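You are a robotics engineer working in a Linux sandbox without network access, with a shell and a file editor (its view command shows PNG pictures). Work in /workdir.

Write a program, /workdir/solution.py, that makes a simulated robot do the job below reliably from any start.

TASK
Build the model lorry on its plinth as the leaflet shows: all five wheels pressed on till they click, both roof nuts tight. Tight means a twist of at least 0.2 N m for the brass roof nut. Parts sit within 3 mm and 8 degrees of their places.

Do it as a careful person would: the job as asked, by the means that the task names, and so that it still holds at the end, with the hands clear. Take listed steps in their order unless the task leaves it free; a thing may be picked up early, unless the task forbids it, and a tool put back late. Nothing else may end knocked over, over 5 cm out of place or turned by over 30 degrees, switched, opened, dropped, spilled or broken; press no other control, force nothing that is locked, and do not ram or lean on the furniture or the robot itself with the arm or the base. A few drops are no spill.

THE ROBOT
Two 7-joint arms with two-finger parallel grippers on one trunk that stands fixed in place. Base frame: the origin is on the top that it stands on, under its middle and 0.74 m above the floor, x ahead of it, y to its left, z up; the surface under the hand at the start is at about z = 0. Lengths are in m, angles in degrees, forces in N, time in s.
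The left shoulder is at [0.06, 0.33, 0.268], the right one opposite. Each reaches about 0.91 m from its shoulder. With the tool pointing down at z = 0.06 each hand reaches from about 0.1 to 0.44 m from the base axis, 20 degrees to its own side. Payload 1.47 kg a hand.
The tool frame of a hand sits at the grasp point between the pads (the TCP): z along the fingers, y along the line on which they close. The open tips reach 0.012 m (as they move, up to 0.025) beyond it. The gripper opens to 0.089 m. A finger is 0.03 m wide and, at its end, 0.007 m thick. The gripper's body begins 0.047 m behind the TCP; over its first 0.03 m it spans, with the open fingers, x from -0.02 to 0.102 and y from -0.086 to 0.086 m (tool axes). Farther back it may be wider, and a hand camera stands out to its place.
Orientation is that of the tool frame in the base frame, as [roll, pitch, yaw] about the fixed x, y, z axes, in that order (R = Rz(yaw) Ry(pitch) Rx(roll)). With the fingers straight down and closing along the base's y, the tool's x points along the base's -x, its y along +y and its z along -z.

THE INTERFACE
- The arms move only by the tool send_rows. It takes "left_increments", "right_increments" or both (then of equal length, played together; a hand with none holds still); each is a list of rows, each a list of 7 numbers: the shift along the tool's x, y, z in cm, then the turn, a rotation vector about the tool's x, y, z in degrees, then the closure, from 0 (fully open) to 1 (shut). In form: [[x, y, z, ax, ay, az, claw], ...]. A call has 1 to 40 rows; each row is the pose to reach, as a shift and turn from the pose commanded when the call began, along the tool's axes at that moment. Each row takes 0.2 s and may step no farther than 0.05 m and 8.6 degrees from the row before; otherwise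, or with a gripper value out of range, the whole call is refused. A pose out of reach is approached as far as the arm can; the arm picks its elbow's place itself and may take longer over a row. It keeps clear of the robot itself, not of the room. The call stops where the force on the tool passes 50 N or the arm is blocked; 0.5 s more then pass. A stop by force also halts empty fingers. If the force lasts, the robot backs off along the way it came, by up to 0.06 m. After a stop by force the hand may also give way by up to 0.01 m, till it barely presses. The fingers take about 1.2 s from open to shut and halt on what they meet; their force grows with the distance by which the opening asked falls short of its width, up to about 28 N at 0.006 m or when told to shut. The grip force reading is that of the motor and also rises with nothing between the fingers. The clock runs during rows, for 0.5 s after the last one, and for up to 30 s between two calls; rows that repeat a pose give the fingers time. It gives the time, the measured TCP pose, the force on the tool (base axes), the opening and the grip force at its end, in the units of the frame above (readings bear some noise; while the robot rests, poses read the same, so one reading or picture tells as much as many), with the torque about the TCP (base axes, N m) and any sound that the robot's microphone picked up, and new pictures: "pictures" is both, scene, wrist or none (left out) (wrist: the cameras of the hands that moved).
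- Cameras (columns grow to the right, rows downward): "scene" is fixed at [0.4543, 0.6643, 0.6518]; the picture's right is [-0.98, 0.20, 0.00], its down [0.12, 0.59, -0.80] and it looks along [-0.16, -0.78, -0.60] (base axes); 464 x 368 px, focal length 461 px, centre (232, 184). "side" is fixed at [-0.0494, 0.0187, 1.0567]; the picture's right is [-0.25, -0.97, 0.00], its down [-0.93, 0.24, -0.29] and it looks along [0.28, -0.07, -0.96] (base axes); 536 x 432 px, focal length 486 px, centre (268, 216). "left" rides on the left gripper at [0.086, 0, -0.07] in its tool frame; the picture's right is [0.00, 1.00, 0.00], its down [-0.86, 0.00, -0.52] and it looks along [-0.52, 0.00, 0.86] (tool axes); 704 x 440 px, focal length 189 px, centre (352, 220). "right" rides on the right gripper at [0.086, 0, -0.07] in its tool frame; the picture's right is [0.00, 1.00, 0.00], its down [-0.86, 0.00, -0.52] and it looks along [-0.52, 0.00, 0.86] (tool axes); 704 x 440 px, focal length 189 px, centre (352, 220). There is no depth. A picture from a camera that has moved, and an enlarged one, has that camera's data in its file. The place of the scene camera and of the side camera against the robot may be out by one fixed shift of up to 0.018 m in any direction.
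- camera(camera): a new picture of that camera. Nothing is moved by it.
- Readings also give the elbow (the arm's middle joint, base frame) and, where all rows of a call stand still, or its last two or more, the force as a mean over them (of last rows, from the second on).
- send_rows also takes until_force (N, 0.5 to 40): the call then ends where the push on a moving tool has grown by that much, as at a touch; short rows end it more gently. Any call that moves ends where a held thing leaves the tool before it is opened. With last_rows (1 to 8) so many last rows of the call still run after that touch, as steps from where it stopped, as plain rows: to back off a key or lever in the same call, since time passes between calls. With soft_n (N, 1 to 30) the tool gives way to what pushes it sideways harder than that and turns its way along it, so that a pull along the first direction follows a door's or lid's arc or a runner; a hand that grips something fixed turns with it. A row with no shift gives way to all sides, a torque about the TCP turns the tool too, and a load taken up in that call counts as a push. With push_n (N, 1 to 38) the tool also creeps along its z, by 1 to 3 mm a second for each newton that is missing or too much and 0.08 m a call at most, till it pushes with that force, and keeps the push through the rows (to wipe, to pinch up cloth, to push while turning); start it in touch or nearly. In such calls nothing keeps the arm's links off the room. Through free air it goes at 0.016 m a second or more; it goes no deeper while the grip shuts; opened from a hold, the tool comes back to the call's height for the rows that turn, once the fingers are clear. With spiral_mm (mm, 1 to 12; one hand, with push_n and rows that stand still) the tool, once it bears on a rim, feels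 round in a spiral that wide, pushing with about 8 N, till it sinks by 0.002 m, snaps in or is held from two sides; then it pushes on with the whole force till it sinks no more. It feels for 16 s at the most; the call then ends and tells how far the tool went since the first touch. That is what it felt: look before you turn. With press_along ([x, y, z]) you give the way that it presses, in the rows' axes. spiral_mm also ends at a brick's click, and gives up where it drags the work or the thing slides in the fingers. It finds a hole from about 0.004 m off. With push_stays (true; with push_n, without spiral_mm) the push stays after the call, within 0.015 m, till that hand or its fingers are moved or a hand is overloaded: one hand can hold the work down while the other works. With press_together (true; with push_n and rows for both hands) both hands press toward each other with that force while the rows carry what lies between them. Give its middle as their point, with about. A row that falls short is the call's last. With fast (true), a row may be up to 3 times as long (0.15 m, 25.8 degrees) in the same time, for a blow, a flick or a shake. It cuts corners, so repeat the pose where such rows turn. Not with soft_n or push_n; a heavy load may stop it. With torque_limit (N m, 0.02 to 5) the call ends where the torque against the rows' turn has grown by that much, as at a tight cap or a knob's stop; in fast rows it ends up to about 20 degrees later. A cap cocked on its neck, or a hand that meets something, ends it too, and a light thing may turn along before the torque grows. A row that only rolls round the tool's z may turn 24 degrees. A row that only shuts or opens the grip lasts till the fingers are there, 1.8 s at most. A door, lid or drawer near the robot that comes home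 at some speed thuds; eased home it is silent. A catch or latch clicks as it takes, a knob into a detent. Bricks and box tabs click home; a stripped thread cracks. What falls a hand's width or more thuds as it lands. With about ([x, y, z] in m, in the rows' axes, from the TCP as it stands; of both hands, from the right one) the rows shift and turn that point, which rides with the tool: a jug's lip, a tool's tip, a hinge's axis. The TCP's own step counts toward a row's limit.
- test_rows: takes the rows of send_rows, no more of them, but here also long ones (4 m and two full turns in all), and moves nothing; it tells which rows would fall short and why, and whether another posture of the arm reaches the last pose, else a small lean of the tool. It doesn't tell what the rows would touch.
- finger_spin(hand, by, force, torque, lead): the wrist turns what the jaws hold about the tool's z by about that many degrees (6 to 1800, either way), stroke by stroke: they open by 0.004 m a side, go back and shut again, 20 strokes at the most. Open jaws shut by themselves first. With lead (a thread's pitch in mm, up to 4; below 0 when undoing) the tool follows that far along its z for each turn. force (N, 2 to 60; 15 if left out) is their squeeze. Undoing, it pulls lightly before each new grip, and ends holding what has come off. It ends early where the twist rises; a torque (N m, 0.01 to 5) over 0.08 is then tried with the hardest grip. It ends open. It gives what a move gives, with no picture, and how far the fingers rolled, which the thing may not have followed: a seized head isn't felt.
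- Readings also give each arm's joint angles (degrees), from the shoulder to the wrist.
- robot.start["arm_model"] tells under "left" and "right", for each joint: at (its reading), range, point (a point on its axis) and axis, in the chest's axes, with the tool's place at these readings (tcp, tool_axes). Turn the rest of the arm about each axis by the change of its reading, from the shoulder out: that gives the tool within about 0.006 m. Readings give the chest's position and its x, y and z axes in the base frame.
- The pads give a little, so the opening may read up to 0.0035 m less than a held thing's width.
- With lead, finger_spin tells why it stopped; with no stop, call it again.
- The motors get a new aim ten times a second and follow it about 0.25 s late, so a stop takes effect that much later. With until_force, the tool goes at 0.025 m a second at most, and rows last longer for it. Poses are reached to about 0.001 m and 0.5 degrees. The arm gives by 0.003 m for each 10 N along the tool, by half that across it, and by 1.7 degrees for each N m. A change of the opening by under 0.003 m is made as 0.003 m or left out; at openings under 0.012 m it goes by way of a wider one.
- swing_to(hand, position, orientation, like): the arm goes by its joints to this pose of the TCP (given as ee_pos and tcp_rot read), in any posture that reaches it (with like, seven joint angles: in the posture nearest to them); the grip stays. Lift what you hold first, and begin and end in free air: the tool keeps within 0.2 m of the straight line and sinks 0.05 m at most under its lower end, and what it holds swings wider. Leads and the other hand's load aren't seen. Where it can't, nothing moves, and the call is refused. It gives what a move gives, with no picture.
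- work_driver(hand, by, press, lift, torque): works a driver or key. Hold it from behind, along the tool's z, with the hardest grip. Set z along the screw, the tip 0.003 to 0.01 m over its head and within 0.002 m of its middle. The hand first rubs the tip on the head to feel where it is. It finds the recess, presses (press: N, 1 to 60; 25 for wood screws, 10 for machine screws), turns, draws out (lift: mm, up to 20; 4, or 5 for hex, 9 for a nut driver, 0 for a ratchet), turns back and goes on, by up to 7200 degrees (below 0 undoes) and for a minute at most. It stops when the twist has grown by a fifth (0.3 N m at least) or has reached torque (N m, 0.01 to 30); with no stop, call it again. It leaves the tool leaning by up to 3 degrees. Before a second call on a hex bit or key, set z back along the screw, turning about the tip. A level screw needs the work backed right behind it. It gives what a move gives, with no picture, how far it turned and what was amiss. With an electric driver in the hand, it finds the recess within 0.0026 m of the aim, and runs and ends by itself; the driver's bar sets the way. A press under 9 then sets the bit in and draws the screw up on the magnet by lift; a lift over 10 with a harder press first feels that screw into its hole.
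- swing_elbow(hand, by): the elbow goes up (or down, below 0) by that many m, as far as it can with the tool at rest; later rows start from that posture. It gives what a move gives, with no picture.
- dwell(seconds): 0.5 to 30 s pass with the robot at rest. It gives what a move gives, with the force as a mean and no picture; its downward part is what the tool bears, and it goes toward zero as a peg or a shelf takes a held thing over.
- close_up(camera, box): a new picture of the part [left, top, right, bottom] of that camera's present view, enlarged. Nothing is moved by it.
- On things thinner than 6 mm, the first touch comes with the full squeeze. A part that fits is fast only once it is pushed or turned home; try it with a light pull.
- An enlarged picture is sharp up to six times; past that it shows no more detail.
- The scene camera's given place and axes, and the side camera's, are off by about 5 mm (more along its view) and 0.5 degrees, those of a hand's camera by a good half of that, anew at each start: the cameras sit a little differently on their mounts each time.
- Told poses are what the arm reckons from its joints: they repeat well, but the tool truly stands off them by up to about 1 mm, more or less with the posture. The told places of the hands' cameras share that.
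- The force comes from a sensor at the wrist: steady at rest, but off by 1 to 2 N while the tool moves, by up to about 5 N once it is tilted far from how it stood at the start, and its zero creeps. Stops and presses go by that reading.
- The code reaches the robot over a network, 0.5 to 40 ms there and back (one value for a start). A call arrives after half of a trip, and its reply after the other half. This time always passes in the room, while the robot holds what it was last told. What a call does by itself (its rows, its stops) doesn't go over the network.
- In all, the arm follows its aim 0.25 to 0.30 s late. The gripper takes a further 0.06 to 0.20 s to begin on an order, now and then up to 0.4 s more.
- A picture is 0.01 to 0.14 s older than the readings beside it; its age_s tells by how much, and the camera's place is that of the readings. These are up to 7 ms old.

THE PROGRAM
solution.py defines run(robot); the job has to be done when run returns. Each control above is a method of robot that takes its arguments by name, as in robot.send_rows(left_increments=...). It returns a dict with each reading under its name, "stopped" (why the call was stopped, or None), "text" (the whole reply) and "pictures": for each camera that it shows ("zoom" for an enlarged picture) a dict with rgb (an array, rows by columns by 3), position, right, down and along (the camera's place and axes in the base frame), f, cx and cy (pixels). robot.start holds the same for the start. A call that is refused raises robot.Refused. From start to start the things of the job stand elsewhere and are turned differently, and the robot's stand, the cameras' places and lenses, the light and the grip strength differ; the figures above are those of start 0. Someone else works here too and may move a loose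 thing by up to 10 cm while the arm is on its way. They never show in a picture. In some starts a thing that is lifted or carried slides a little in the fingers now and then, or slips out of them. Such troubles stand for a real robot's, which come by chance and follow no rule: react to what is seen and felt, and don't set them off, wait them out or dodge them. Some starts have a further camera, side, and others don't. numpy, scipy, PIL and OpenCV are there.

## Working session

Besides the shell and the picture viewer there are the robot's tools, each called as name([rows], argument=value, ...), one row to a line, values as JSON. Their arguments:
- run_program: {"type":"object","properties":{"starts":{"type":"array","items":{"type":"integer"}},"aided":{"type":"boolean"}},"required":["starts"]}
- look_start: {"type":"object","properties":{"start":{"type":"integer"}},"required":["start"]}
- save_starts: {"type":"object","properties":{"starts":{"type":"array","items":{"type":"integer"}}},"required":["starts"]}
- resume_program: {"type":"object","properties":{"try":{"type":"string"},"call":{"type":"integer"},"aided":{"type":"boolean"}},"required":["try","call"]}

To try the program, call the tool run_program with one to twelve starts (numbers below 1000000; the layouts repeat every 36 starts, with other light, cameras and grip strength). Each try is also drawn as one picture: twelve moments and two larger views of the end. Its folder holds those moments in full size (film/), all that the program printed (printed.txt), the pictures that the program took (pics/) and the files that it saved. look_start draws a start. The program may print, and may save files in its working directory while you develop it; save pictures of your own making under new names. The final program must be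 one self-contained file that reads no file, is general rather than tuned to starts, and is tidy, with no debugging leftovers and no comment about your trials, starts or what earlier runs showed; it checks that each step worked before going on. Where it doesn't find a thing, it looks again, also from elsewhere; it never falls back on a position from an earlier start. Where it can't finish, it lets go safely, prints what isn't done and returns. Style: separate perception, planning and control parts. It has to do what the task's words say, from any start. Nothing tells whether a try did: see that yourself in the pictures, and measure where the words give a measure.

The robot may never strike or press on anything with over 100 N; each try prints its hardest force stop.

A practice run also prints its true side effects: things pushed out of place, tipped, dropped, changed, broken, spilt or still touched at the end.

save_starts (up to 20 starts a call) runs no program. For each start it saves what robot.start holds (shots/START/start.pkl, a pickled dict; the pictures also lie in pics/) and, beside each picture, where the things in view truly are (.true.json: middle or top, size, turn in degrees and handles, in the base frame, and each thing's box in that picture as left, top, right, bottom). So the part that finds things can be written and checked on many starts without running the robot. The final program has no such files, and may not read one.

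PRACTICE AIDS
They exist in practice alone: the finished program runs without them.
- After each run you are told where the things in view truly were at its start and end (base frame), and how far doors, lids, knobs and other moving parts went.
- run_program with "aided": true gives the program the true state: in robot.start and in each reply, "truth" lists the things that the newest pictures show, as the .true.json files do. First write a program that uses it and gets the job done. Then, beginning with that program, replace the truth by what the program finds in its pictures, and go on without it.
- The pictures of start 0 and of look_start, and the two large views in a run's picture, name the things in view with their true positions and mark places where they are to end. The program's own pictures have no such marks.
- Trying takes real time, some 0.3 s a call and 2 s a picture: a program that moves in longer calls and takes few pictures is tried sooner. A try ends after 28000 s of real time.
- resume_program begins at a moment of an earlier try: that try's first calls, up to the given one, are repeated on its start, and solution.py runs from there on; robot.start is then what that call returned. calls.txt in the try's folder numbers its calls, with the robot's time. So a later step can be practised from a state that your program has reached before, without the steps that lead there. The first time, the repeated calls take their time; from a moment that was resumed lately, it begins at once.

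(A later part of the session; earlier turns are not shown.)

```bash
cd /workdir && cat src/b3_kit.py src/c1_edges.py
```

```text
# ======================================================================================
# The parts and the leaflet's steps
# ======================================================================================

@dataclass(eq=False)
class Grasp:
    """The tool's pose in a part's frame, the width that the fingers close on, and how poor a hold that gives.

    Grasps of one family come from the same direction.
    """
    tool: np.ndarray
    width: float
    flaw: float = 0.0
    family: tuple = ()


@dataclass(eq=False)
class Pinch:
    """A box in a part (mm) on whose faces the fingers can close along an axis, and what speaks against doing so."""
    closing: np.ndarray
    xs: tuple
    ys: tuple
    zs: tuple
    flaw: float = 0.0

    LEANS = np.arange(-60, 61, 15) * DEG
    RISES = np.array([-11, -8, -5, 1.6, 2.6, 4.5, 7.5, 11, 15, 20, 26]) * MM

    def bearings(self):
        """Each way of coming at the box: the side that is taken for its bottom, and the tool's axes."""
        across = np.roll(self.closing, 1), np.roll(self.closing, 2)
        for side, sign, lean, flip in itertools.product(across, (-1, 1), self.LEANS, (-1, 1)):
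            fingers = turn(self.closing, lean) @ (sign * side)
            yield sign * side, np.transpose([np.cross(flip * self.closing, fingers), flip * self.closing, fingers])

    def grasps(self, down, axes, shape):
        """The grasps of one bearing, with the pads' leading corners at several heights and places along the box."""
        low, high = np.transpose([self.xs, self.ys, self.zs]) * MM
        width, middle, along = (high - low) @ self.closing, (low + high) / 2, np.cross(self.closing, down)
        half = (high - low) / 2 * (1 - self.closing)
        face = middle + np.array(list(itertools.product(*(np.linspace(-size, size, int(size / MM) + 1) for size in half))))
        corner = axes @ [PAD * np.sign(np.round(axes[:, 0] @ down, 6)), 0, tip_reach(width)]
        slides = np.arange(-26, 27) * 2.5 * MM
        underneath = (shape.corners @ down).max() - middle @ down - half @ np.abs(down)
        for rise in self.RISES[self.RISES + underneath > 1.5 * MM]:
            places = middle + (half @ np.abs(down) - rise) * down - corner + slides[:, None] * along
            x, _, z = np.moveaxis((face - places[:, None]) @ axes - tip_reach(width) * Z, -1, 0)
            inset = np.minimum(PAD - np.abs(x), np.minimum(-z, PAD_LENGTH + z))
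            shares = (inset > 0) / np.maximum((inset > 0).sum(1, keepdims=True), 1)
            patch = shares @ face
            size = np.sqrt(np.abs(shares @ (face**2).sum(1) - (patch**2).sum(1)))
            lever = np.linalg.norm((patch - shape.balance) * (1 - self.closing), axis=1)
            flaws = (0.6 * np.exp(-np.maximum(inset.max(1), 0) / (4 * MM)) + 0.5 * np.exp(-size / (3 * MM))
                     + 8 * lever + 0.5 * np.abs(slides) + self.flaw)
            for index in range(flaws.argmin() % 3, len(slides), 3):
                if inset[index].max() > 0.8 * MM:
                    yield Grasp(pose(places[index], axes), width, flaws[index], (self, *axes.round(3).ravel()))


@dataclass(eq=False)
class Kind:
    """A sort of thing.

    turns counts the turns about its z that leave it as it was, and a reversible one may be turned over as well.
    """
    name: str
    shape: Shape
    colours: str
    turns: int = 1
    pinches: tuple = ()
    reversible: bool = False

    @cached_property
    def twins(self):
        return np.array([pose(rotation=turn(Z, 2 * np.pi * index / self.turns) @ turn(X, over * np.pi))
                         for over in range(1 + self.reversible) for index in range(self.turns)])

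    def nearest(self, where, other):
        """Of a pose's twins, the one that is turned least from another pose."""
        twins = where @ self.twins
        return twins[np.einsum("nij,ij->n", twins[:, :3, :3], other[:3, :3]).argmax()]

    def unlike(self, directions, others, angle):
        """Whether no twin turns some directions into any of the others."""
        turned = self.twins[:, :3, :3] @ directions
        return all(np.abs(turned - other).max((1, 2)).min() > angle for other in others)

    @cached_property
    def rests(self):
        """The ways in which it can lie on the table, the right way up first."""
        downs = []
        for down in self.shape.footings:
            if self.unlike(down[:, None], downs, 12 * DEG):
                downs.append(down[:, None])
        return [self.resting(upending(down.ravel())) for down in downs]

    def resting(self, axes):
        return pose(-(self.shape.corners @ axes[2]).min() * Z, axes)

    def levelled(self, where):
        """A pose put flat on the table, if it is all but that."""
        for rest, twin in itertools.product(self.rests, self.twins):
            if np.linalg.norm((rest @ twin)[2, :3] - where[2, :3]) < 3 * DEG:
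                return slid(rest @ twin, where)
        return where

    @cached_property
    def grasps(self):
        found = []
        for pinch in self.pinches:
            bearings = []
            for down, axes in pinch.bearings():
                if self.unlike(np.c_[down, axes], bearings, DEG):
                    bearings.append(np.c_[down, axes])
                    found += pinch.grasps(down, axes, self.shape)
        return found


CHASSIS = Kind("chassis", draw_chassis(), "purple yellow", 1, (Pinch(Y, (-60, 60), (-31.75, 31.75), (-17, 0)),))
WHEEL_RACK = Kind("wheel rack", draw_rack(66, 40, 12), "yellow", 2, (Pinch(Y, (-60, 60), (-40, 40), (0, 12)),))
BOARD_RACK = Kind("board rack", draw_rack(46, 49.7, 16), "yellow")
WHEEL = Kind("wheel", draw_wheel(), "dark", 24, reversible=True, pinches=(
    Pinch(X, (-21.65, 21.65), (0, 0), (-6, 6)), Pinch(Z, (-13, 13), (-13, 13), (-6.5, 6.5), 0.9)))
CLOCKWORK = Kind("clockwork unit", draw_clockwork(), "dark", 2, (
    Pinch(Y, (-16, 16), (-16.9, 16.9), (0, 24)), Pinch(X, (-16.9, 16.9), (-16, 16), (0, 24), 0.2)))
RADIATOR = Kind("radiator", draw_radiator(), "yellow pale", 2, (
    Pinch(Y, (-4.6, 4.6), (-22, 22), (0, 37)), Pinch(X, (-5.45, 5.45), (-21, 21), (0, 37), 0.2)))
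BONNET = Kind("bonnet", draw_bonnet(), "teal", 2, (
    Pinch(Y, (-19.5, 19.5), (-20, 20), (0, 31)), Pinch(X, (-19.5, 19.5), (-20, 20), (29.5, 31), 0.3)))
STEERING_WHEEL = Kind("steering wheel", draw_steering_wheel(), "dark", 24, (
    Pinch(X, (-13, 13), (0, 0), (0, 9)), Pinch(Z, (-8, 8), (-8, 8), (0, 9), 0.3)))
SEAT = Kind("seat", draw_seat(), "red", 1, (
    Pinch(Y, (-11, 11), (-19, 19), (0, 15)), Pinch(Y, (6, 11), (-19, 19), (0, 39)),
    Pinch(X, (5.1, 12), (-18, 18), (17, 39), 0.3), Pinch(X, (-12, 12), (-18, 18), (0, 15), 0.3),
    Pinch(Z, (-11, 3), (-18, 18), (0, 16), 0.3)))
BED = Kind("load bed", draw_bed(), "yellow teal", 1, (
    Pinch(Y, (-50, 50), (-28.45, 28.45), (0, 11.9)), Pinch(X, (-50.1, -48.5), (-25, 25), (13, 50), 0.5),
    Pinch(Z, (-44, 50), (-28, 28), (0, 11.9), 0.3)))
TAILBOARD = Kind("tailboard", draw_board(4), "pale yellow", 2, (
    Pinch(Y, (-12.7, 12.7), (-3.3, 3.3), (0, 23.6)), Pinch(X, (-25.4, 25.4), (-0.75, 0.75), (0, 25), 0.5)))
SIDEBOARD = Kind("sideboard", draw_board(6), "teal yellow", 2, (
    Pinch(Y, (-21, 21), (-0.75, 0.75), (0, 25)), Pinch(X, (-38.1, 38.1), (-0.75, 0.75), (0, 25), 0.5)))
ROOF = Kind("roof", draw_roof(), "pale yellow", 2, (
    Pinch(Y, (-38, 38), (-28, 28), (0, 10)), Pinch(X, (-38.1, 38.1), (-28, 28), (8.5, 10), 0.3)))
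NUT = Kind("nut", draw_nut(), "yellow pale", 24, (
    Pinch(X, (-12.1, 12.1), (0, 0), (3, 13)), Pinch(Z, (-4, 4), (-4, 4), (0, 13), 0.3)))
BASES = (CHASSIS, WHEEL_RACK, BOARD_RACK)
KIT = (*BASES, CLOCKWORK, RADIATOR, BONNET, STEERING_WHEEL, SEAT, BED, ROOF, NUT, NUT)


@dataclass(eq=False)
class Place:
    """Where a kind of part goes on the kind that bears it, or on the table.

    It goes in along a way; it meets its pins at entry, and is let go while still short of home (mm).
    """
    kind: Kind
    bearer: Kind | None
    spot: tuple
    entry: float = 10.0
    axes: np.ndarray = field(default_factory=lambda: np.eye(3))
    way: np.ndarray = field(default_factory=lambda: Z)
    short: float = 0.0

    def pose(self, out=0.0):
        return pose(np.multiply(self.spot, MM) + out * self.way, self.axes)

    @property
    def threaded(self):
        return self.kind is NUT and self.bearer is CHASSIS


ON_EDGE = turn(X, 90 * DEG)
CROSSWISE = turn(Z, 90 * DEG)
SLOTS = (
    *(Place(WHEEL, WHEEL_RACK, (x, y, 25.5), 9, ON_EDGE) for x in (-38, 38) for y in (-23, 23)),
    *(Place(SIDEBOARD, BOARD_RACK, (0, y, 16)) for y in (-36, 0)),
    Place(TAILBOARD, BOARD_RACK, (0, 36, 16)),
)
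LEAFLET = (
    *(Place(WHEEL, CHASSIS, (x, side * 41.4, AXLE_LEVEL), 14, ON_EDGE, side * Y, 5.5) for x in AXLES for side in (-1, 1)),
    Place(CLOCKWORK, CHASSIS, (-83, 0, 0)),
    Place(RADIATOR, CHASSIS, (-109.5, 0, 0)),
    Place(BONNET, CHASSIS, (-83, 0, 0), 40),
    Place(STEERING_WHEEL, CHASSIS, (-44, 0, 32), 9, short=1.5),
    Place(SEAT, CHASSIS, (-8.1, 0, 0)),
    Place(BED, CHASSIS, (63.5, 0, 0)),
    Place(TAILBOARD, BED, (44, 0, 11.9), axes=CROSSWISE),
    *(Place(SIDEBOARD, BED, (-6, side * 23, 11.9)) for side in (-1, 1)),
    Place(ROOF, CHASSIS, (-27, 0, 58), 11, CROSSWISE),
    *(Place(NUT, CHASSIS, (x, y, 68), 9, short=6) for x, y in PILLARS),
)


class Thing:
    """One thing of the kit.

    Its mounting is its pose on what bears it, or in the base frame; None while it is lost.
    Its anchor is the mounting that it was put in, before any picture had a say.
    Its haunts are mountings and bearers at which it is worth looking for it then.
    """

    def __init__(self, kind):
        self.kind = kind
        self.mounting = self.anchor = None
        self.bearer = None
        self.load = []
        self.last_seen = None
        self.haunts = []
        self.searches = 0

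    def put(self, mounting, bearer=None):
        if self.bearer:
            self.bearer.load.remove(self)
        if bearer:
            bearer.load.append(self)
        self.mounting, self.anchor, self.bearer = mounting, mounting, bearer

    def hand_to(self, bearer):
        """Let another thing, or the table, bear it where it is."""
        self.put(inverse(bearer.pose) @ self.pose if bearer else self.pose, bearer)

    def lose(self):
        self.last_seen, self.searches = self.pose, 0
        self.put(None)

    def mark(self):
        self.haunts = [(self.mounting, self.bearer)]

    @property
    def root(self):
        return self.bearer.root if self.bearer else self

    @property
    def family(self):
        return [self] + [member for thing in self.load for member in thing.family]

    @property
    def pose(self):
        return self.bearer.pose @ self.mounting if self.bearer else self.mounting

    @pose.setter
    def pose(self, where):
        self.mounting = inverse(self.bearer.pose) @ where if self.bearer else where

    @property
    def middle(self):
        return carry(self.pose, self.kind.shape.middle)

    @property
    def corners(self):
        return carry(self.pose, self.whole.corners)

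    @property
    def whole(self):
        """Its shape with all that it bears."""
        borne = [(thing.whole, thing.mounting) for thing in self.load]
        return Group([(self.kind.shape, np.eye(4)), *borne]) if borne else self.kind.shape


# ======================================================================================
# Perception
# ======================================================================================

EDGE_BIAS = 0.25 * MM

# The table top as a camera usually shows it: the logarithms of green over red and over blue, and of green.
TABLE_TINT = np.array([0.21, 0.17])
TABLE_LIGHT = 4.7
HUES = {"teal": 50 * DEG, "purple": 160 * DEG, "red": -134 * DEG, "yellow": -70 * DEG}


class View:
    """A picture with the pose of its camera (x right, y down, z along), the hand in it and what blocks it."""

    def __init__(self, rgb, camera, focal, centre, hand):
        self.rgb = rgb
        self.camera = camera
        self.focal = focal
        self.centre = np.asarray(centre, float)
        self.hand = hand
        self.blockers = []
        self.size = np.array(rgb.shape[1::-1])
        self.tone = np.log(rgb.astype(np.float32) + 25)

    def project(self, points):
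        local = carry(inverse(self.camera), points)
        depth = np.maximum(local[..., 2:], 1e-3)
        return self.centre + self.focal * local[..., :2] / depth

    def inside(self, pixels, border=0):
        return ((pixels >= border) & (pixels <= self.size - 1 - border)).all(-1)

    def rays(self, pixels):
        flat = (np.asarray(pixels, float) - self.centre) / self.focal
        return np.concatenate([flat, np.ones(flat.shape[:-1] + (1,))], -1) @ self.camera[:3, :3].T

    def on_level(self, pixels, height):
        rays = self.rays(pixels)
        return self.camera[:3, 3] + rays * (height - self.camera[2, 3]) / np.minimum(rays[..., 2:], -1e-6)

    def pixel_size(self, point):
        return carry(inverse(self.camera), point)[2] / self.focal

    @cached_property
    def fingers(self):
        """Which pixels the hand itself may take up."""
        return self.covered([self.hand], 3 * MM)

    @cached_property
    def against_table(self):
        """How each pixel differs from the green table top in hue, in richness and in light."""
        tone = np.log(cv2.GaussianBlur(self.rgb.astype(np.float32), (0, 0), 1.0) + 4)
        light = tone[..., 1]
        tint = light[..., None] - tone[..., ::2]
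        samples, levels = tint[::3, ::3].reshape(-1, 2), light[::3, ::3].ravel()
        greenish = (samples.sum(1) > 0.24) & (levels > 3.4) & ~self.fingers[::3, ::3].ravel()
        green, level = TABLE_TINT, TABLE_LIGHT
        for width in (0.1, 0.07, 0.05, 0.04, 0.04):
            weights = np.r_[greenish * np.exp(-0.5 * ((samples - green) ** 2).sum(1) / width**2), 20]
            green = np.average(np.vstack([samples, TABLE_TINT]), 0, weights)
            level = np.average(np.r_[levels, TABLE_LIGHT], 0, weights)
        tint = tint - green
        return tint @ unit(TABLE_TINT[::-1] * [1, -1]), tint @ unit(TABLE_TINT), light - level

    @cached_property
    def bare(self):
        """Which pixels show the bare table top."""
        hue, richness, light = self.against_table
        stray = np.hypot(hue / 0.075, richness / np.where(richness > 0, 0.16, 0.11))
        return ndimage.binary_opening((stray < 1) & (light > -1.2) & (light < 0.55), np.ones((3, 3)))

    @cached_property
    def filled(self):
        """Which pixels show anything but the table top, small holes in things included."""
        return ndimage.binary_fill_holes(~self.bare)

    @cached_property
    def _colours(self):
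        hue, richness, light = self.against_table
        richness = richness + np.linalg.norm(TABLE_TINT)
        angle, strength = np.arctan2(hue, richness), np.hypot(hue, richness)
        masks = {name: (strength > 0.15) & (np.abs(wrap(angle - middle)) < 33 * DEG) for name, middle in HUES.items()}
        masks["dark"] = (strength < 0.17 - 0.3 * np.minimum(light + 0.7, 0)) & (light < 0.3)
        masks["pale"] = (strength < 0.3) & (richness < 0.2) & (light > 0.1)
        return masks

    def showing(self, kind):
        """Which pixels show one of a kind's colours."""
        return np.any([self._colours[name] for name in kind.colours.split()], 0)

    @cached_property
    def open_table(self):
        """The wide, even stretches of bare table top: no look-alike with an edge round it counts."""
        hue, _, light = self.against_table
        even = (np.abs(hue) < 0.05) & (ndimage.gaussian_gradient_magnitude(light, 0.8) < 0.035)
        labels, _ = ndimage.label(ndimage.binary_opening(self.bare & even, np.ones((3, 3))))
        return ndimage.binary_dilation((labels > 0) & (np.bincount(labels.ravel())[labels] > 2500)) & self.bare

    def silhouette(self, shape, where, shrink=1):
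        """The pixels that a shape covers, in a picture made smaller by a whole factor."""
        canvas = np.zeros((self.size[::-1] + shrink - 1) // shrink, np.uint8)
        pixels = np.clip(self.project(carry(where, shape.corners)) / shrink, -4000, 4000)
        for hull in np.split(np.rint(pixels * 16).astype(np.int32), np.cumsum([len(h) for h in shape.hulls])[:-1]):
            cv2.fillConvexPoly(canvas, cv2.convexHull(hull), 1, shift=4)
        return canvas.astype(bool)

    def covered(self, drawn, margin):
        """The pixels that some shapes cover or come near to."""
        mask = np.zeros(self.size[::-1], np.uint8)
        for shape, where in drawn:
            width = 1 + 2 * int(np.ceil(margin / max(self.pixel_size(where[:3, 3]), 0.15 * MM)))
            mask |= cv2.dilate(self.silhouette(shape, where).astype(np.uint8), np.ones((width, width), np.uint8))
        return mask > 0

    def core(self, shape, where, margin):
        """The pixels well within a shape's silhouette."""
        width = 1 + 2 * int(np.ceil(margin / max(self.pixel_size(where[:3, 3]), 0.15 * MM)))
        return cv2.erode(self.silhouette(shape, where).astype(np.uint8), np.ones((width, width), np.uint8)) > 0

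    def missing(self, shape, where):
        """The share of a shape's silhouette in which the bare table top shows instead."""
        core = self.core(shape, where, 1.5 * MM)
        return np.count_nonzero(core & ~self.filled & ~self.fingers) / max(np.count_nonzero(core), 1)

    def blocked(self, points):
        hidden = np.zeros(len(points), bool)
        for shape, where, skin in self.blockers:
            back = inverse(where)
            hidden |= shape.hides(carry(back, points), carry(back, self.camera[:3, 3]), skin)
        return hidden

    def likeness(self, kind, where):
        """The share of a thing's visible surface that shows its colours; a half if none of it is visible."""
        points = kind.shape.surface[::1 + len(kind.shape.surface) // 700]
        points = carry(where, points[~kind.shape.hides(points, carry(inverse(where), self.camera[:3, 3]))])
        pixels = self.project(points[~self.blocked(points)])
        columns, rows = np.rint(pixels[self.inside(pixels)]).astype(int).T
        return (np.count_nonzero(self.showing(kind)[rows, columns]) + 3) / (len(rows) + 6)

    def edges(self, shape, where):
        """The visible edge points of a shape (own frame), their pixels and their normals in the picture."""
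        eye = carry(inverse(where), self.camera[:3, 3])
        points, tangents = shape.outline(eye)
        steep = np.abs((unit(eye - points) * tangents).sum(1)) > 0.97
        keep = self.inside(self.project(carry(where, points)), 3) & ~steep
        points, tangents = points[keep], tangents[keep]
        keep = ~shape.hides(points, eye) & ~self.blocked(carry(where, points))
        points, tangents = points[keep], tangents[keep]
        pixels = self.project(carry(where, points))
        along = unit(self.project(carry(where, points + 0.1 * MM * tangents)) - pixels)
        return points, pixels, along[:, ::-1] * [1, -1]

    def contrast(self, pixels, normals, reach):
        """The steps in colour met along each normal within reach pixels: offsets and strengths (0 to 1)."""
        offsets = np.arange(-reach - 4, reach + 5)
        along = normals[:, ::-1] * [-1, 1]
        profile = 0
        for slide in (-1.5, 0, 1.5):
            spots = (pixels + slide * along)[:, None] + offsets[:, None] * normals[:, None]
            profile = profile + cv2.remap(self.tone, spots.astype(np.float32), None, cv2.INTER_LINEAR,
                                          borderMode=cv2.BORDER_REPLICATE) / 3
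        slope = np.linalg.norm(ndimage.gaussian_filter1d(profile, 0.9, axis=1, order=1), axis=2)[:, 3:-3]
        before, middle, after = slope[:, :-2], slope[:, 1:-1], slope[:, 2:]
        peak = (middle >= before) & (middle > after)
        nudge = 0.5 * (before - after) / np.minimum(before - 2 * middle + after, -1e-9)
        return offsets[4:-4] + np.where(peak, nudge, 0), np.where(peak, middle**2 / (middle**2 + 0.04**2), 0)


@dataclass
class Fit:
    """A fitted pose, the share of the shape's edges that the picture bears out, and how many edge points it shows."""
    pose: np.ndarray
    support: float
    count: int = 1


def fit_edges(view, shape, guess, spread, reach, axes=np.eye(3), start=None):
    """Fit a shape's pose to the edges in a view.

    spread tells how far the pose may be off the guess, as shifts along the axes and turns about them;
    reach is how far edges are sought from the start, which is the guess unless another is given.
    """
    whiten = np.kron(np.eye(2), axes.T @ guess[:3, :3]) / np.maximum(spread, 1e-6)[:, None]
    prior = whiten.T @ whiten
    where = guess if start is None else start
    for narrowing in (1.0, 0.4, 0.0):
        points, pixels, normals = view.edges(shape, where)
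        if len(points) < 12:
            return Fit(guess, 0.0)
        width = np.clip(narrowing * reach / view.pixel_size(carry(where, points.mean(0))), 2.5, 80)
        offsets, strengths = view.contrast(pixels, normals, int(width) + 1)
        moved = [view.project(carry(where @ from_twist(step), points)) for step in 1e-5 * np.eye(6)]
        slopes = ((np.array(moved) - pixels) * normals).sum(2).T / 1e-5
        so_far, step, index = to_twist(inverse(guess) @ where), np.zeros(6), np.arange(len(slopes))
        for sigma in np.maximum(width * np.geomspace(0.6, 0.25, 8), 0.8):
            votes = strengths * np.exp(-0.5 * ((offsets - (slopes @ step)[:, None]) / sigma) ** 2)
            best = votes.argmax(1)
            pull = slopes.T * votes[index, best] / (2 * sigma) ** 2
            step = np.linalg.solve(pull @ slopes + prior, pull @ offsets[index, best] - prior @ so_far)
        where = where @ from_twist(step)
    return Fit(where, float(votes.max(1).mean()), len(points))


def track(view, shape, guess, spread, axes=np.eye(3), reach=3 * MM, enough=0.7):
    """The best fit near a guess; unless the first one is good enough, others are begun where the guess is in doubt."""
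    best = fit_edges(view, shape, guess, spread, reach, axes)
    doubts = spread * np.repeat([1, shape.radius], 3) / reach
    for count, index, sign in itertools.product((1, 2), np.argsort(-doubts), (-1, 1)):
        if best.support < enough and doubts[index] > 0.8 * count:
            twist = np.eye(6)[index] * sign * count * 1.3 * spread / doubts
            start = guess @ from_twist(np.kron(np.eye(2), guess[:3, :3].T @ axes) @ twist)
            best = max(best, fit_edges(view, shape, guess, spread, reach, axes, start), key=lambda fit: fit.support)
    again = fit_edges(view, shape, guess, spread, MM, axes, best.pose)
    return again if again.support > 0.9 * best.support else best


def follow(view, shape, guess, spread):
    """The fit right at a guess, unless one farther off is borne out clearly better; few edges prove little."""
    near = fit_edges(view, shape, guess, spread, 1.2 * MM)
    if near.support > 0.66:
        return near
    far = track(view, shape, guess, spread, enough=0.62)
    return far if far.support > near.support + 0.02 + min(30 / far.count, 0.2) else near


def settle_depth(view, shape, guess, fitted, spread):
    """Slide a fitted pose along the line of sight, where one picture tells little, to agree with the guess."""
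    middle = carry(fitted, shape.middle)
    sight = middle - view.camera[:3, 3]
    doubt = np.linalg.norm(sight) * EDGE_BIAS / shape.radius
    along, off = unit(sight) / spread[:3], (middle - carry(guess, shape.middle)) / spread[:3]
    return shifted(fitted, -unit(sight) * (along @ off) / (along @ along + doubt**-2))


def find_mount(view, tool, opening):
    """How the camera truly sits on the hand, from where it sees the fingers."""
    spread = np.array([4 * MM, 4 * MM, 4 * MM, 0.2 * DEG, 0.2 * DEG, 0.2 * DEG])
    view.blockers = []
    fit = track(view, draw_finger_edges(opening), tool, spread, tool[:3, :3], 3.5 * MM, enough=0.9)
    return Fit(inverse(fit.pose) @ view.camera, fit.support)
```

```bash
cd /workdir && cat src/c2_search.py src/e1_arm.py src/d2_reach.py
```

```text
ON_TABLE = np.array([5 * MM, 5 * MM, 0.5 * MM, 0.1 * DEG, 0.1 * DEG, 8 * DEG])


def find_patches(view, hidden):
    """The whole patches in a view that stand out from the table top, less thin cords and what is hidden."""
    scale = view.pixel_size(view.on_level(view.size / 2, 0))
    brush = cv2.getStructuringElement(cv2.MORPH_ELLIPSE, (1 + 2 * int(np.clip(3.2 * MM / scale, 2, 12)),) * 2)
    solid = ~view.bare & ~hidden
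    holes, _ = ndimage.label(~solid)
    solid |= (np.bincount(holes.ravel()) * scale**2 < (9 * MM) ** 2)[holes]
    labels, count = ndimage.label(cv2.morphologyEx(solid.astype(np.uint8), cv2.MORPH_OPEN, brush))
    cut = np.r_[labels[0], labels[-1], labels[:, 0], labels[:, -1]]
    return [labels == label for label in range(1, count + 1) if label not in cut]


def centroid(mask):
    moments = cv2.moments(mask.astype(np.uint8))
    return np.array([moments["m10"], moments["m01"]]) / max(moments["m00"], 1)


def overlap(first, second):
    return np.count_nonzero(first & second) / max(np.count_nonzero(first | second), 1)


def match_outline(view, patch, hidden, shape, rest, shrink=3):
    """The places and turns on the table at which a shape, resting in a given way, covers a patch best."""
    small, seen = patch[::shrink, ::shrink], ~hidden[::shrink, ::shrink]
    middle = carry(rest, shape.middle)
    spot = view.on_level(centroid(patch), middle[2])
    yaws = np.linspace(0, 2 * np.pi, int(np.clip(shape.radius / MM, 24, 90)), endpoint=False)
    poses, scores = [], []
    for yaw in yaws:
        where = pose(spot, turn(Z, yaw)) @ pose(-middle) @ rest
        drawn = view.silhouette(shape, where, shrink) & seen
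        if not 0.3 < drawn.sum() / max(small.sum(), 1) < 3:
            return []
        poses.append(shifted(where, spot - view.on_level(centroid(drawn) * shrink, middle[2])))
        scores.append(overlap(view.silhouette(shape, poses[-1], shrink) & seen, small))
    scores = np.array(scores)
    peaks = (scores >= ndimage.maximum_filter1d(scores, len(yaws) // 8, mode="wrap")) & (scores > 0.55)
    return [poses[index] for index in np.argsort(-scores) if peaks[index]][:4]


def recognise(view, patch, hidden, shape, rests):
    """The pose at which a shape explains a patch best, scored by its edges and by its silhouette."""
    def judge(guess, enough):
        fit = track(view, shape, guess, ON_TABLE, reach=max(4 * MM, 0.06 * shape.radius), enough=enough)
        fit.pose = slid(guess, fit.pose)
        drawn = view.silhouette(shape, fit.pose)
        shown = drawn.any() and np.mean(hidden[drawn]) < 0.25
        return Fit(fit.pose, shown * fit.support * overlap(drawn & ~hidden, patch) ** 2)

    fits = [judge(guess, 0) for rest in rests for guess in match_outline(view, patch, hidden, shape, rest)]
    fits += [judge(fit.pose, 0.7) for fit in fits if fit.support > 0.25 and shape.radius > 0.06]
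    return max(fits, key=lambda fit: fit.support, default=Fit(np.eye(4), 0.0))


# ======================================================================================
# Control
# ======================================================================================

TOUCH = 4.0


class Setback(Exception):
    """Something went wrong that another approach may mend."""


class Upset(Setback):
    """A thing is not where it was, through no fault of the approach."""


class DeadEnd(Setback):
    """No plan is to be found as things stand."""


class Arm:
    """One arm with its gripper and its camera."""

    def __init__(self, robot, side):
        self.robot = robot
        self.side = side
        self.chain = Chain(robot.start, side)
        self.whole_picture = robot.start["pictures"][side]
        self.reading = robot.start
        self.aim = self.tool
        self.claw = 0.0
        self.mount = CAMERA
        self.calibrated = False
        self.clicks = 0
        self.stand = None
        self.grasp = None
        self.palm = Thing(Kind("hand", Shape(), "dark"))
        self.palm.put(self.tool)

    @property
    def tool(self):
        axes = Rotation.from_euler("xyz", self.reading[self.side + "_tcp_rot"], degrees=True).as_matrix()
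        return pose(self.reading[self.side + "_ee_pos"], axes)

    @property
    def posture(self):
        return np.array(self.reading[self.side + "_joint angles"]) * DEG

    @property
    def opening(self):
        return self.reading[self.side + "_grip_width"]

    @property
    def force(self):
        return np.array(self.reading[self.side + "_wrist_force"])

    @property
    def held(self):
        return self.palm.load[0] if self.palm.load else None

    @property
    def wrist(self):
        """The way that the wrist has to stay turned: with a load, as it was when that was taken up."""
        return Chain.wrist(self.stand.above) if self.held else 0

    def _note(self, reply, aim):
        """Keep a reply, and the pose from which the robot will count the next rows. Tells why it stopped, if it did."""
        self.reading = reply
        self.palm.put(self.tool)
        self.clicks += "snap" in str(reply.get("heard"))
        self.aim = self.tool if reply["stopped"] or gap(aim, self.tool)[0] > 12 * MM else aim
        part = self.held
        if part and ("left the tool" in str(reply["stopped"]) or self.opening < self.grasp.width - 6 * MM):
            part.lose()
            raise Upset(f"the {part.kind.name} slipped from the {self.side} hand")
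        return reply["stopped"]

    def _rows(self, twists):
        rows = [[*map(float, twist[:3] * 100), *map(float, twist[3:] / DEG), self.claw] for twist in twists]
        return {self.side + "_increments": rows}

    def _send(self, twists, aim, **options):
        return self._note(self.robot.send_rows(**self._rows(twists), **options), aim)

    def _twists(self, targets, stride):
        twists = [np.zeros(6)]
        for target in targets:
            leg = to_twist(inverse(self.aim) @ target) - twists[-1]
            count = np.ceil(max(np.linalg.norm(leg[:3]) / stride, np.linalg.norm(leg[3:]) / (8 * DEG), 1))
            twists += list(twists[-1] + np.linspace(0, 1, min(int(count), 40 // len(targets)) + 1)[1:, None] * leg)
        return twists[1:]

    def reaches(self, *targets):
        return "short by" not in self.robot.test_rows(**self._rows(self._twists(targets, 30 * MM)))["text"]

    def move(self, *targets, stride=30 * MM, **options):
        """Go in straight lines through some poses."""
        return self._send(self._twists(targets, stride), targets[-1], **options)

    def roll(self, angle, stride=23 * DEG, **options):
        """Turn about the fingers' axis."""
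        twists = np.linspace(0, angle, int(abs(angle) / stride) + 2)[1:, None] * np.eye(6)[5]
        return self._send(twists, self.aim @ from_twist(twists[-1]), **options)

    def stay(self, rows):
        return self._send(np.zeros((rows, 6)), self.aim)

    def swing(self, posture):
        target = self.chain.forward(posture[None])[0][0]
        angles = Rotation.from_matrix(target[:3, :3]).as_euler("xyz", degrees=True)
        reply = self.robot.swing_to(hand=self.side, position=target[:3, 3].tolist(), orientation=angles.tolist(),
                                    like=(posture / DEG).tolist())
        return self._note(reply, target)

    def grip(self, opening):
        self.claw = float(np.clip(1 - opening / FULL_OPENING, 0, 1))
        self.stay(2)

    def closes_on(self, width):
        """Shut the fingers. Tells whether they met something that wide."""
        self.grip(0)
        trace("grip", self, width)
        return max(width - 4 * MM, 0.2 * MM) < self.opening < width + 2 * MM

    def _view(self, picture):
        return View(picture["rgb"], self.tool @ self.mount, picture["f"], (picture["cx"] - 0.5, picture["cy"] - 0.5),
                    (draw_hand(round(self.opening, 4)), self.tool))

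    def look(self):
        return self._view(self.robot.camera(camera=self.side)["pictures"][self.side])

    def look_at(self, points):
        """An enlarged picture that takes in the points."""
        whole = self.whole_picture
        size = np.array(whole["rgb"].shape[1::-1])
        local = carry(inverse(self.tool @ self.mount), points)
        pixels = (whole["cx"], whole["cy"]) + whole["f"] * local[:, :2] / np.maximum(local[:, 2:], 0.01)
        low, high = np.clip([pixels.min(0), pixels.max(0)], 0, size)
        half = size / 2 * np.clip(((high - low) / size).max(), 1 / 6, 1)
        middle = np.clip((low + high) / 2, half, size - half)
        box = np.rint(np.r_[middle - half, middle + half]).astype(int).tolist()
        return self._view(self.robot.close_up(camera=self.side, box=box)["pictures"]["zoom"])

    def calibrate(self):
        """Learn how the camera sits, from a close look at the empty fingers."""
        self.grip(50 * MM)
        tip = tip_reach(self.opening)
        view = self.look_at(carry(self.tool, cuboid((0, 0, tip - 0.018), (0.02, 0.039, 0.022))))
        fit = find_mount(view, self.tool, self.opening)
        trace("mount", fit)
        if fit.support > 0.7:
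            self.mount, self.calibrated = fit.pose, True


class Pilot:
    """Gets the arms about, one at a time; the one at work is first in the list."""

    def __init__(self, arms, reach):
        self.arms = arms
        self.reach = reach

    @staticmethod
    def go(arm, *targets, **options):
        """A move in straight lines that has to arrive."""
        stopped = arm.move(*targets, **options)
        if gap(arm.tool, targets[-1])[0] > 3 * MM:
            raise Setback(f"the {arm.side} hand did not arrive: {stopped}")

    @staticmethod
    def rise(arm):
        """Leave the work straight upward, then by the way that the hand came."""
        if arm.tool[2, 3] < TRAVEL_LEVEL - 0.01:
            level, retreat = TRAVEL_LEVEL, np.zeros(3)
            if arm.stand:
                level, retreat = arm.stand.hover[2, 3], (arm.stand.gate - arm.stand.tool)[:3, 3] * [1, 1, 0]
            arm.move(raised(arm.aim, level), raised(shifted(arm.aim, retreat), TRAVEL_LEVEL))

    def fly(self, arm, goal):
        """Swing an arm to a posture. Where the robot refuses a leg, a route that begins otherwise is sought."""
        refused = []
        for _ in range(6):
            routes = (route for route in self.reach.routes(arm, goal)
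                      if not any(np.allclose(leg, route[0], atol=2 * DEG) for leg in refused))
            try:
                for leg in next(routes):
                    self._swing(arm, leg)
                return
            except arm.robot.Refused:
                refused.append(leg)
            except StopIteration:
                break
        raise Setback(f"no way for the {arm.side} arm")

    def _swing(self, arm, posture):
        """One leg of a route. A load that has to tilt on the way is carried in shorter ones."""
        try:
            stopped = arm.swing(posture)
        except arm.robot.Refused:
            if not arm.held or np.abs(posture - arm.posture).max() < 20 * DEG:
                raise
            self._swing(arm, (arm.posture + posture) / 2)
            return self._swing(arm, posture)
        if stopped:
            raise Setback(f"the {arm.side} arm was stopped: {stopped}")

    def park(self, arm):
        self.rise(arm)
        if np.abs(arm.posture - Chain.PARKED)[:6].max() > 15 * DEG:
            self.fly(arm, arm.chain.parked(arm.posture, bool(arm.held)))

    def travel(self, stand):
        """Bring an arm to the gate of a stand, with the other one out of the way."""
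        arm = stand.arm
        self.arms.sort(key=lambda each: each is not arm)
        self.park(self.arms[1])
        self.rise(arm)
        arm.stand = stand
        if np.abs(arm.posture - stand.above).max() > 2 * DEG:
            self.fly(arm, stand.above)
        if stand.tool[2, 3] < TRAVEL_LEVEL and not arm.reaches(stand.hover, stand.tool):
            raise Setback(f"the {arm.side} hand cannot get down there")


def skyline(points, cell=1.5 * MM):
    """The highest of the points over each spot."""
    points = points[np.argsort(-points[:, 2])]
    return points[np.unique(np.floor(points[:, :2] / cell) @ [1e4, 1], return_index=True)[1]]


def crowding(tool, opening, points):
    """The cost of bringing the hand straight down among some points: none with room to spare, infinite with none."""
    hand, back = draw_hand(round(opening, 4), with_camera=True), inverse(tool)
    corners = carry(tool, hand.corners).reshape(-1, 8, 3)
    lowest = corners[..., 2].min()
    if lowest < 1.3 * MM:
        return np.inf
    low, high = corners.min(1).T[..., None] - 4 * MM, corners.max(1).T[..., None] + 4 * MM
    x, y, z = np.ascontiguousarray(points.T)
    near = ((z > low[2]) & (x > low[0]) & (x < high[0]) & (y > low[1]) & (y < high[1])).any(0)
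    local, below = carry(back, points[near]), carry(back, tool[:3, 3] - 100 * Z)
    for skin, cost in ((3 * MM, 0.0), (1.3 * MM, 0.18)):
        if not len(local) or not len(local := local[hand.hides(local, below, -skin)]):
            return cost + 0.1 * (lowest < 2.4 * MM)
    return np.inf


@dataclass(eq=False)
class Stand:
    """An arm's way to a tool pose: from a gate at travel level to a hover, and straight down from there.

    above is the posture at the gate; sweep is how far the hand can roll on, once it is there.
    """
    arm: "Arm"
    tool: np.ndarray
    hover: np.ndarray
    gate: np.ndarray
    above: np.ndarray
    cost: float
    sweep: float = 0.0


def cheapest(options):
    return min(filter(None, options), key=lambda option: option.cost, default=None)


def with_sweeps(stands):
    """Of one arm's stands all round an upright axis, those from which the hand can roll on for long."""
    kept = []
    for stand in stands:
        alike = [other.above[6] for other in stands if np.abs(other.above - stand.above)[:6].max() < 3 * DEG]
        for ahead in sorted(np.subtract(alike, stand.above[6])):
            if 0 < ahead - stand.sweep < 20 * DEG:
                stand.sweep = ahead
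        if stand.sweep > 130 * DEG:
            stand.cost += 0.5 * max(290 * DEG - stand.sweep, 0)
            kept.append(stand)
    return kept


class Reach:
    """Finds postures and routes that keep an arm clear of the room and of the rest of the robot."""

    JOINT_ROOM = 4 * DEG
    CLEARANCE = 4 * MM
    RETREATS = (0.0, 0.06, 0.12)

    def __init__(self, bench, arms):
        self.bench = bench
        self.arms = arms
        self.shunned = []
        self.slack = 0.0

    def other(self, arm):
        return next(each for each in self.arms if each is not arm)

    def modes(self):
        """Each arm with each way of turning its wrist, and what it costs to take to that."""
        return sorted(((0.15 * rank + 0.6 * abs(wrist), arm, wrist) for rank, arm in enumerate(self.arms)
                       for wrist in Chain.STYLES), key=lambda mode: mode[0])

    def clearance(self, arm, postures, other_posture=Chain.PARKED):
        """How far the arm keeps, in each posture, from the room and from the rest of the robot."""
        other = self.other(arm).chain
        centres, radii, inboard = arm.chain.balls(postures)
        other_centres, other_radii, _ = other.balls(other_posture[None])
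        body = np.vstack([POLE_BALLS, other.column, np.c_[other_centres[0], other_radii]])
        gaps = self.bench.room.clearance(centres) - radii
        for balls, first in ((body, 0), (arm.chain.column, inboard)):
            apart = np.linalg.norm(centres[:, first:, None] - balls[:, :3], axis=-1) - balls[:, 3]
            gaps[:, first:] = np.minimum(gaps[:, first:], apart.min(-1) - radii[first:])
        return gaps.min(1)

    def _strain(self, arm, paths, style):
        """For each path of tool poses, the posture at its end and how near to its limits the arm comes on it."""
        postures, room = arm.chain.solve(np.reshape(paths, (-1, 4, 4)), style)
        clearance = self.clearance(arm, postures).reshape(len(paths), -1).min(1)
        postures, room = postures.reshape(len(paths), -1, 7), room.reshape(len(paths), -1).min(1)
        sound = (room > self.JOINT_ROOM) & (clearance > self.CLEARANCE - self.slack) & (np.ptp(postures[..., 6], axis=1) < 2)
        strain = 0.7 * (1 - np.clip(room / (20 * DEG), 0, 1)) + 1 - np.minimum(clearance / 0.04, 1)
        return postures[:, -1], np.where(sound, strain, np.inf)

    def _approach(self, tool, retreat):
        """The poses from a hover up to a gate that lies so far back from the nearest of the robot's feet."""
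        away = min(((tool[:3, 3] - foot) * [1, 1, 0] for foot in FEET), key=np.linalg.norm)
        lift = HOVER
        if retreat and tool[2, 3] < 0.05:
            lift = min(self.bench.surface(tool[:3, 3], within=0.08)[:, 2].max(initial=0) + 8 * MM, HOVER)
        hover = raised(tool, min(tool[2, 3] + lift, TRAVEL_LEVEL))
        gate = shifted(raised(tool, TRAVEL_LEVEL), retreat * unit(away))
        return hover, (hover + gate) / 2, gate

    def _passes(self, midway):
        return crowding(shifted(midway, -0.04 * Z), 0.06, self.bench.surface(midway[:3, 3])) < np.inf

    def stands(self, arm, wrist, tools):
        """For each of some tool poses the arm's best stand, or None."""
        found = [None] * len(tools)
        in_range = [index for index, tool in enumerate(tools) if np.linalg.norm(tool[:3, 3] - arm.chain.foot) < 0.92]
        for rank, style in enumerate(Chain.STYLES[wrist]):
            wanted = [index for index in in_range if not found[index] or found[index].cost > 0.7]
            low = dict(zip(wanted, self._strain(arm, [tools[index] for index in wanted], style)[1])) if wanted else {}
            for retreat in self.RETREATS:
                paths = {index: self._approach(tools[index], retreat) for index in low if low[index] < np.inf}
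                if not paths:
                    break
                for index, above, strain in zip(paths, *self._strain(arm, list(paths.values()), style)):
                    if strain < np.inf and Chain.wrist(above) == wrist and (not retreat or self._passes(paths[index][1])):
                        cost = max(strain, low.pop(index)) + 0.2 * bool(rank) + 2 * retreat
                        stand = Stand(arm, tools[index], *paths[index][::2], above, cost)
                        found[index] = cheapest([found[index], stand])
        for stand in filter(None, found):
            stand.cost += self._misgiving(stand) + 0.02 * abs(stand.above[6] - arm.posture[6])
        return found

    def _misgiving(self, stand):
        """What speaks against a stand because others like it have led nowhere."""
        return sum(0.8 for bad in self.shunned if bad.arm is stand.arm and np.abs(bad.above - stand.above).max() < 25 * DEG)

    def best_stand(self, tools, opening, points, turning=False, modes=None):
        """The best stand of either arm at any of some tool poses, with the hand coming down among some points."""
        fitting = [(tool, cost) for tool in tools if (cost := crowding(tool, opening, points)) < np.inf]
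        best = None
        for surcharge, arm, wrist in modes or self.modes():
            if not best or surcharge < best.cost:
                stands = self.stands(arm, wrist, [tool for tool, _ in fitting])
                for stand, (_, cost) in zip(stands, fitting):
                    if stand:
                        stand.cost += cost + surcharge
                stands = list(filter(None, stands))
                best = cheapest([best, *(with_sweeps(stands) if turning else stands)])
        return best

    def lookouts(self, spot):
        """Stands from which a hand's camera has a spot of the table and its surroundings in view."""
        for arm in self._watchers(spot):
            x, y, _ = spot - arm.chain.foot
            bearing = np.arctan2(y, x)
            above = arm.chain.foot + np.clip(np.hypot(x, y), 0.24, 0.55) * turn(Z, bearing) @ X
            yaws = bearing + (-1 if arm.posture[6] > 0 else 1) * np.array([90, 0, -90]) * DEG
            yield from self._aloft(arm, [pose(above, hand_down(yaw)) for yaw in yaws])

    def vantages(self, spots, outward):
        """Stands with a hand's camera right above one of some spots, looking back against a direction."""
        yaws = np.arctan2(outward[1], outward[0]) + np.array([0, 70, -70]) * DEG
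        for spot, arm in itertools.product(spots, self._watchers(spots[0])):
            yield from self._aloft(arm, [pose(spot, hand_down(yaw)) @ pose(-CAMERA[:3, 3]) for yaw in yaws])

    def _watchers(self, spot):
        return sorted(self.arms, key=lambda arm: bool(arm.held) + abs(np.linalg.norm(spot - arm.chain.foot) - 0.35))

    def _aloft(self, arm, tools):
        return filter(None, self.stands(arm, arm.wrist, [raised(tool, LOOKOUT_LEVEL) for tool in tools]))

    def routes(self, arm, goal):
        """Chains of postures that lead an arm to a goal through free air, the shortest first."""
        def ways_out(posture):
            tool, tucked = arm.chain.forward(posture[None])[0][0], arm.chain.tucked(posture)
            style = posture / DEG, Chain.STYLES[Chain.wrist(posture)][0][1]
            lifted, room = arm.chain.solve([raised(tool, LOOKOUT_LEVEL)], style)
            ways = [[], [tucked], [np.r_[tucked[:6], 0]]]
            return ways + ([[lifted[0]], [lifted[0], tucked]] if room[0] > 0 else [])

        chains = [np.array([arm.posture, *out, *back[::-1], goal])
                  for out, back in itertools.product(ways_out(arm.posture), ways_out(goal))]
        for chain in sorted(chains, key=lambda chain: (np.abs(np.diff(chain, axis=0)).max(1) + 0.3).sum()):
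            path = np.vstack([np.linspace(first, last, 4 + int(np.abs(last - first).max() / (4 * DEG)))
                              for first, last in zip(chain, chain[1:])])
            centres, radii, _ = arm.chain.balls(path)
            lowest = (centres[..., 2] - radii).min(1)
            clearance = self.clearance(arm, path, self.other(arm).posture)
            if (clearance.min() > min(0.02, clearance[0] - 2 * MM, clearance[-1] - 2 * MM)
                    and lowest.min() > min(FLIGHT_FLOOR, lowest[0] - 5 * MM, lowest[-1] - 5 * MM)):
                yield [leg for first, last in zip(chain, chain[1:]) for leg in self._legs(arm, first, last)]

    def _legs(self, arm, first, last):
        """A move by the joints, cut into pieces in which the tool keeps near to a straight line."""
        places = arm.chain.forward(np.linspace(first, last, 9))[0][:, :3, 3]
        if np.linalg.norm(places - np.linspace(places[0], places[-1], 9), axis=1).max() < 0.12:
            return [last]
        return self._legs(arm, first, (first + last) / 2) + self._legs(arm, (first + last) / 2, last)
```

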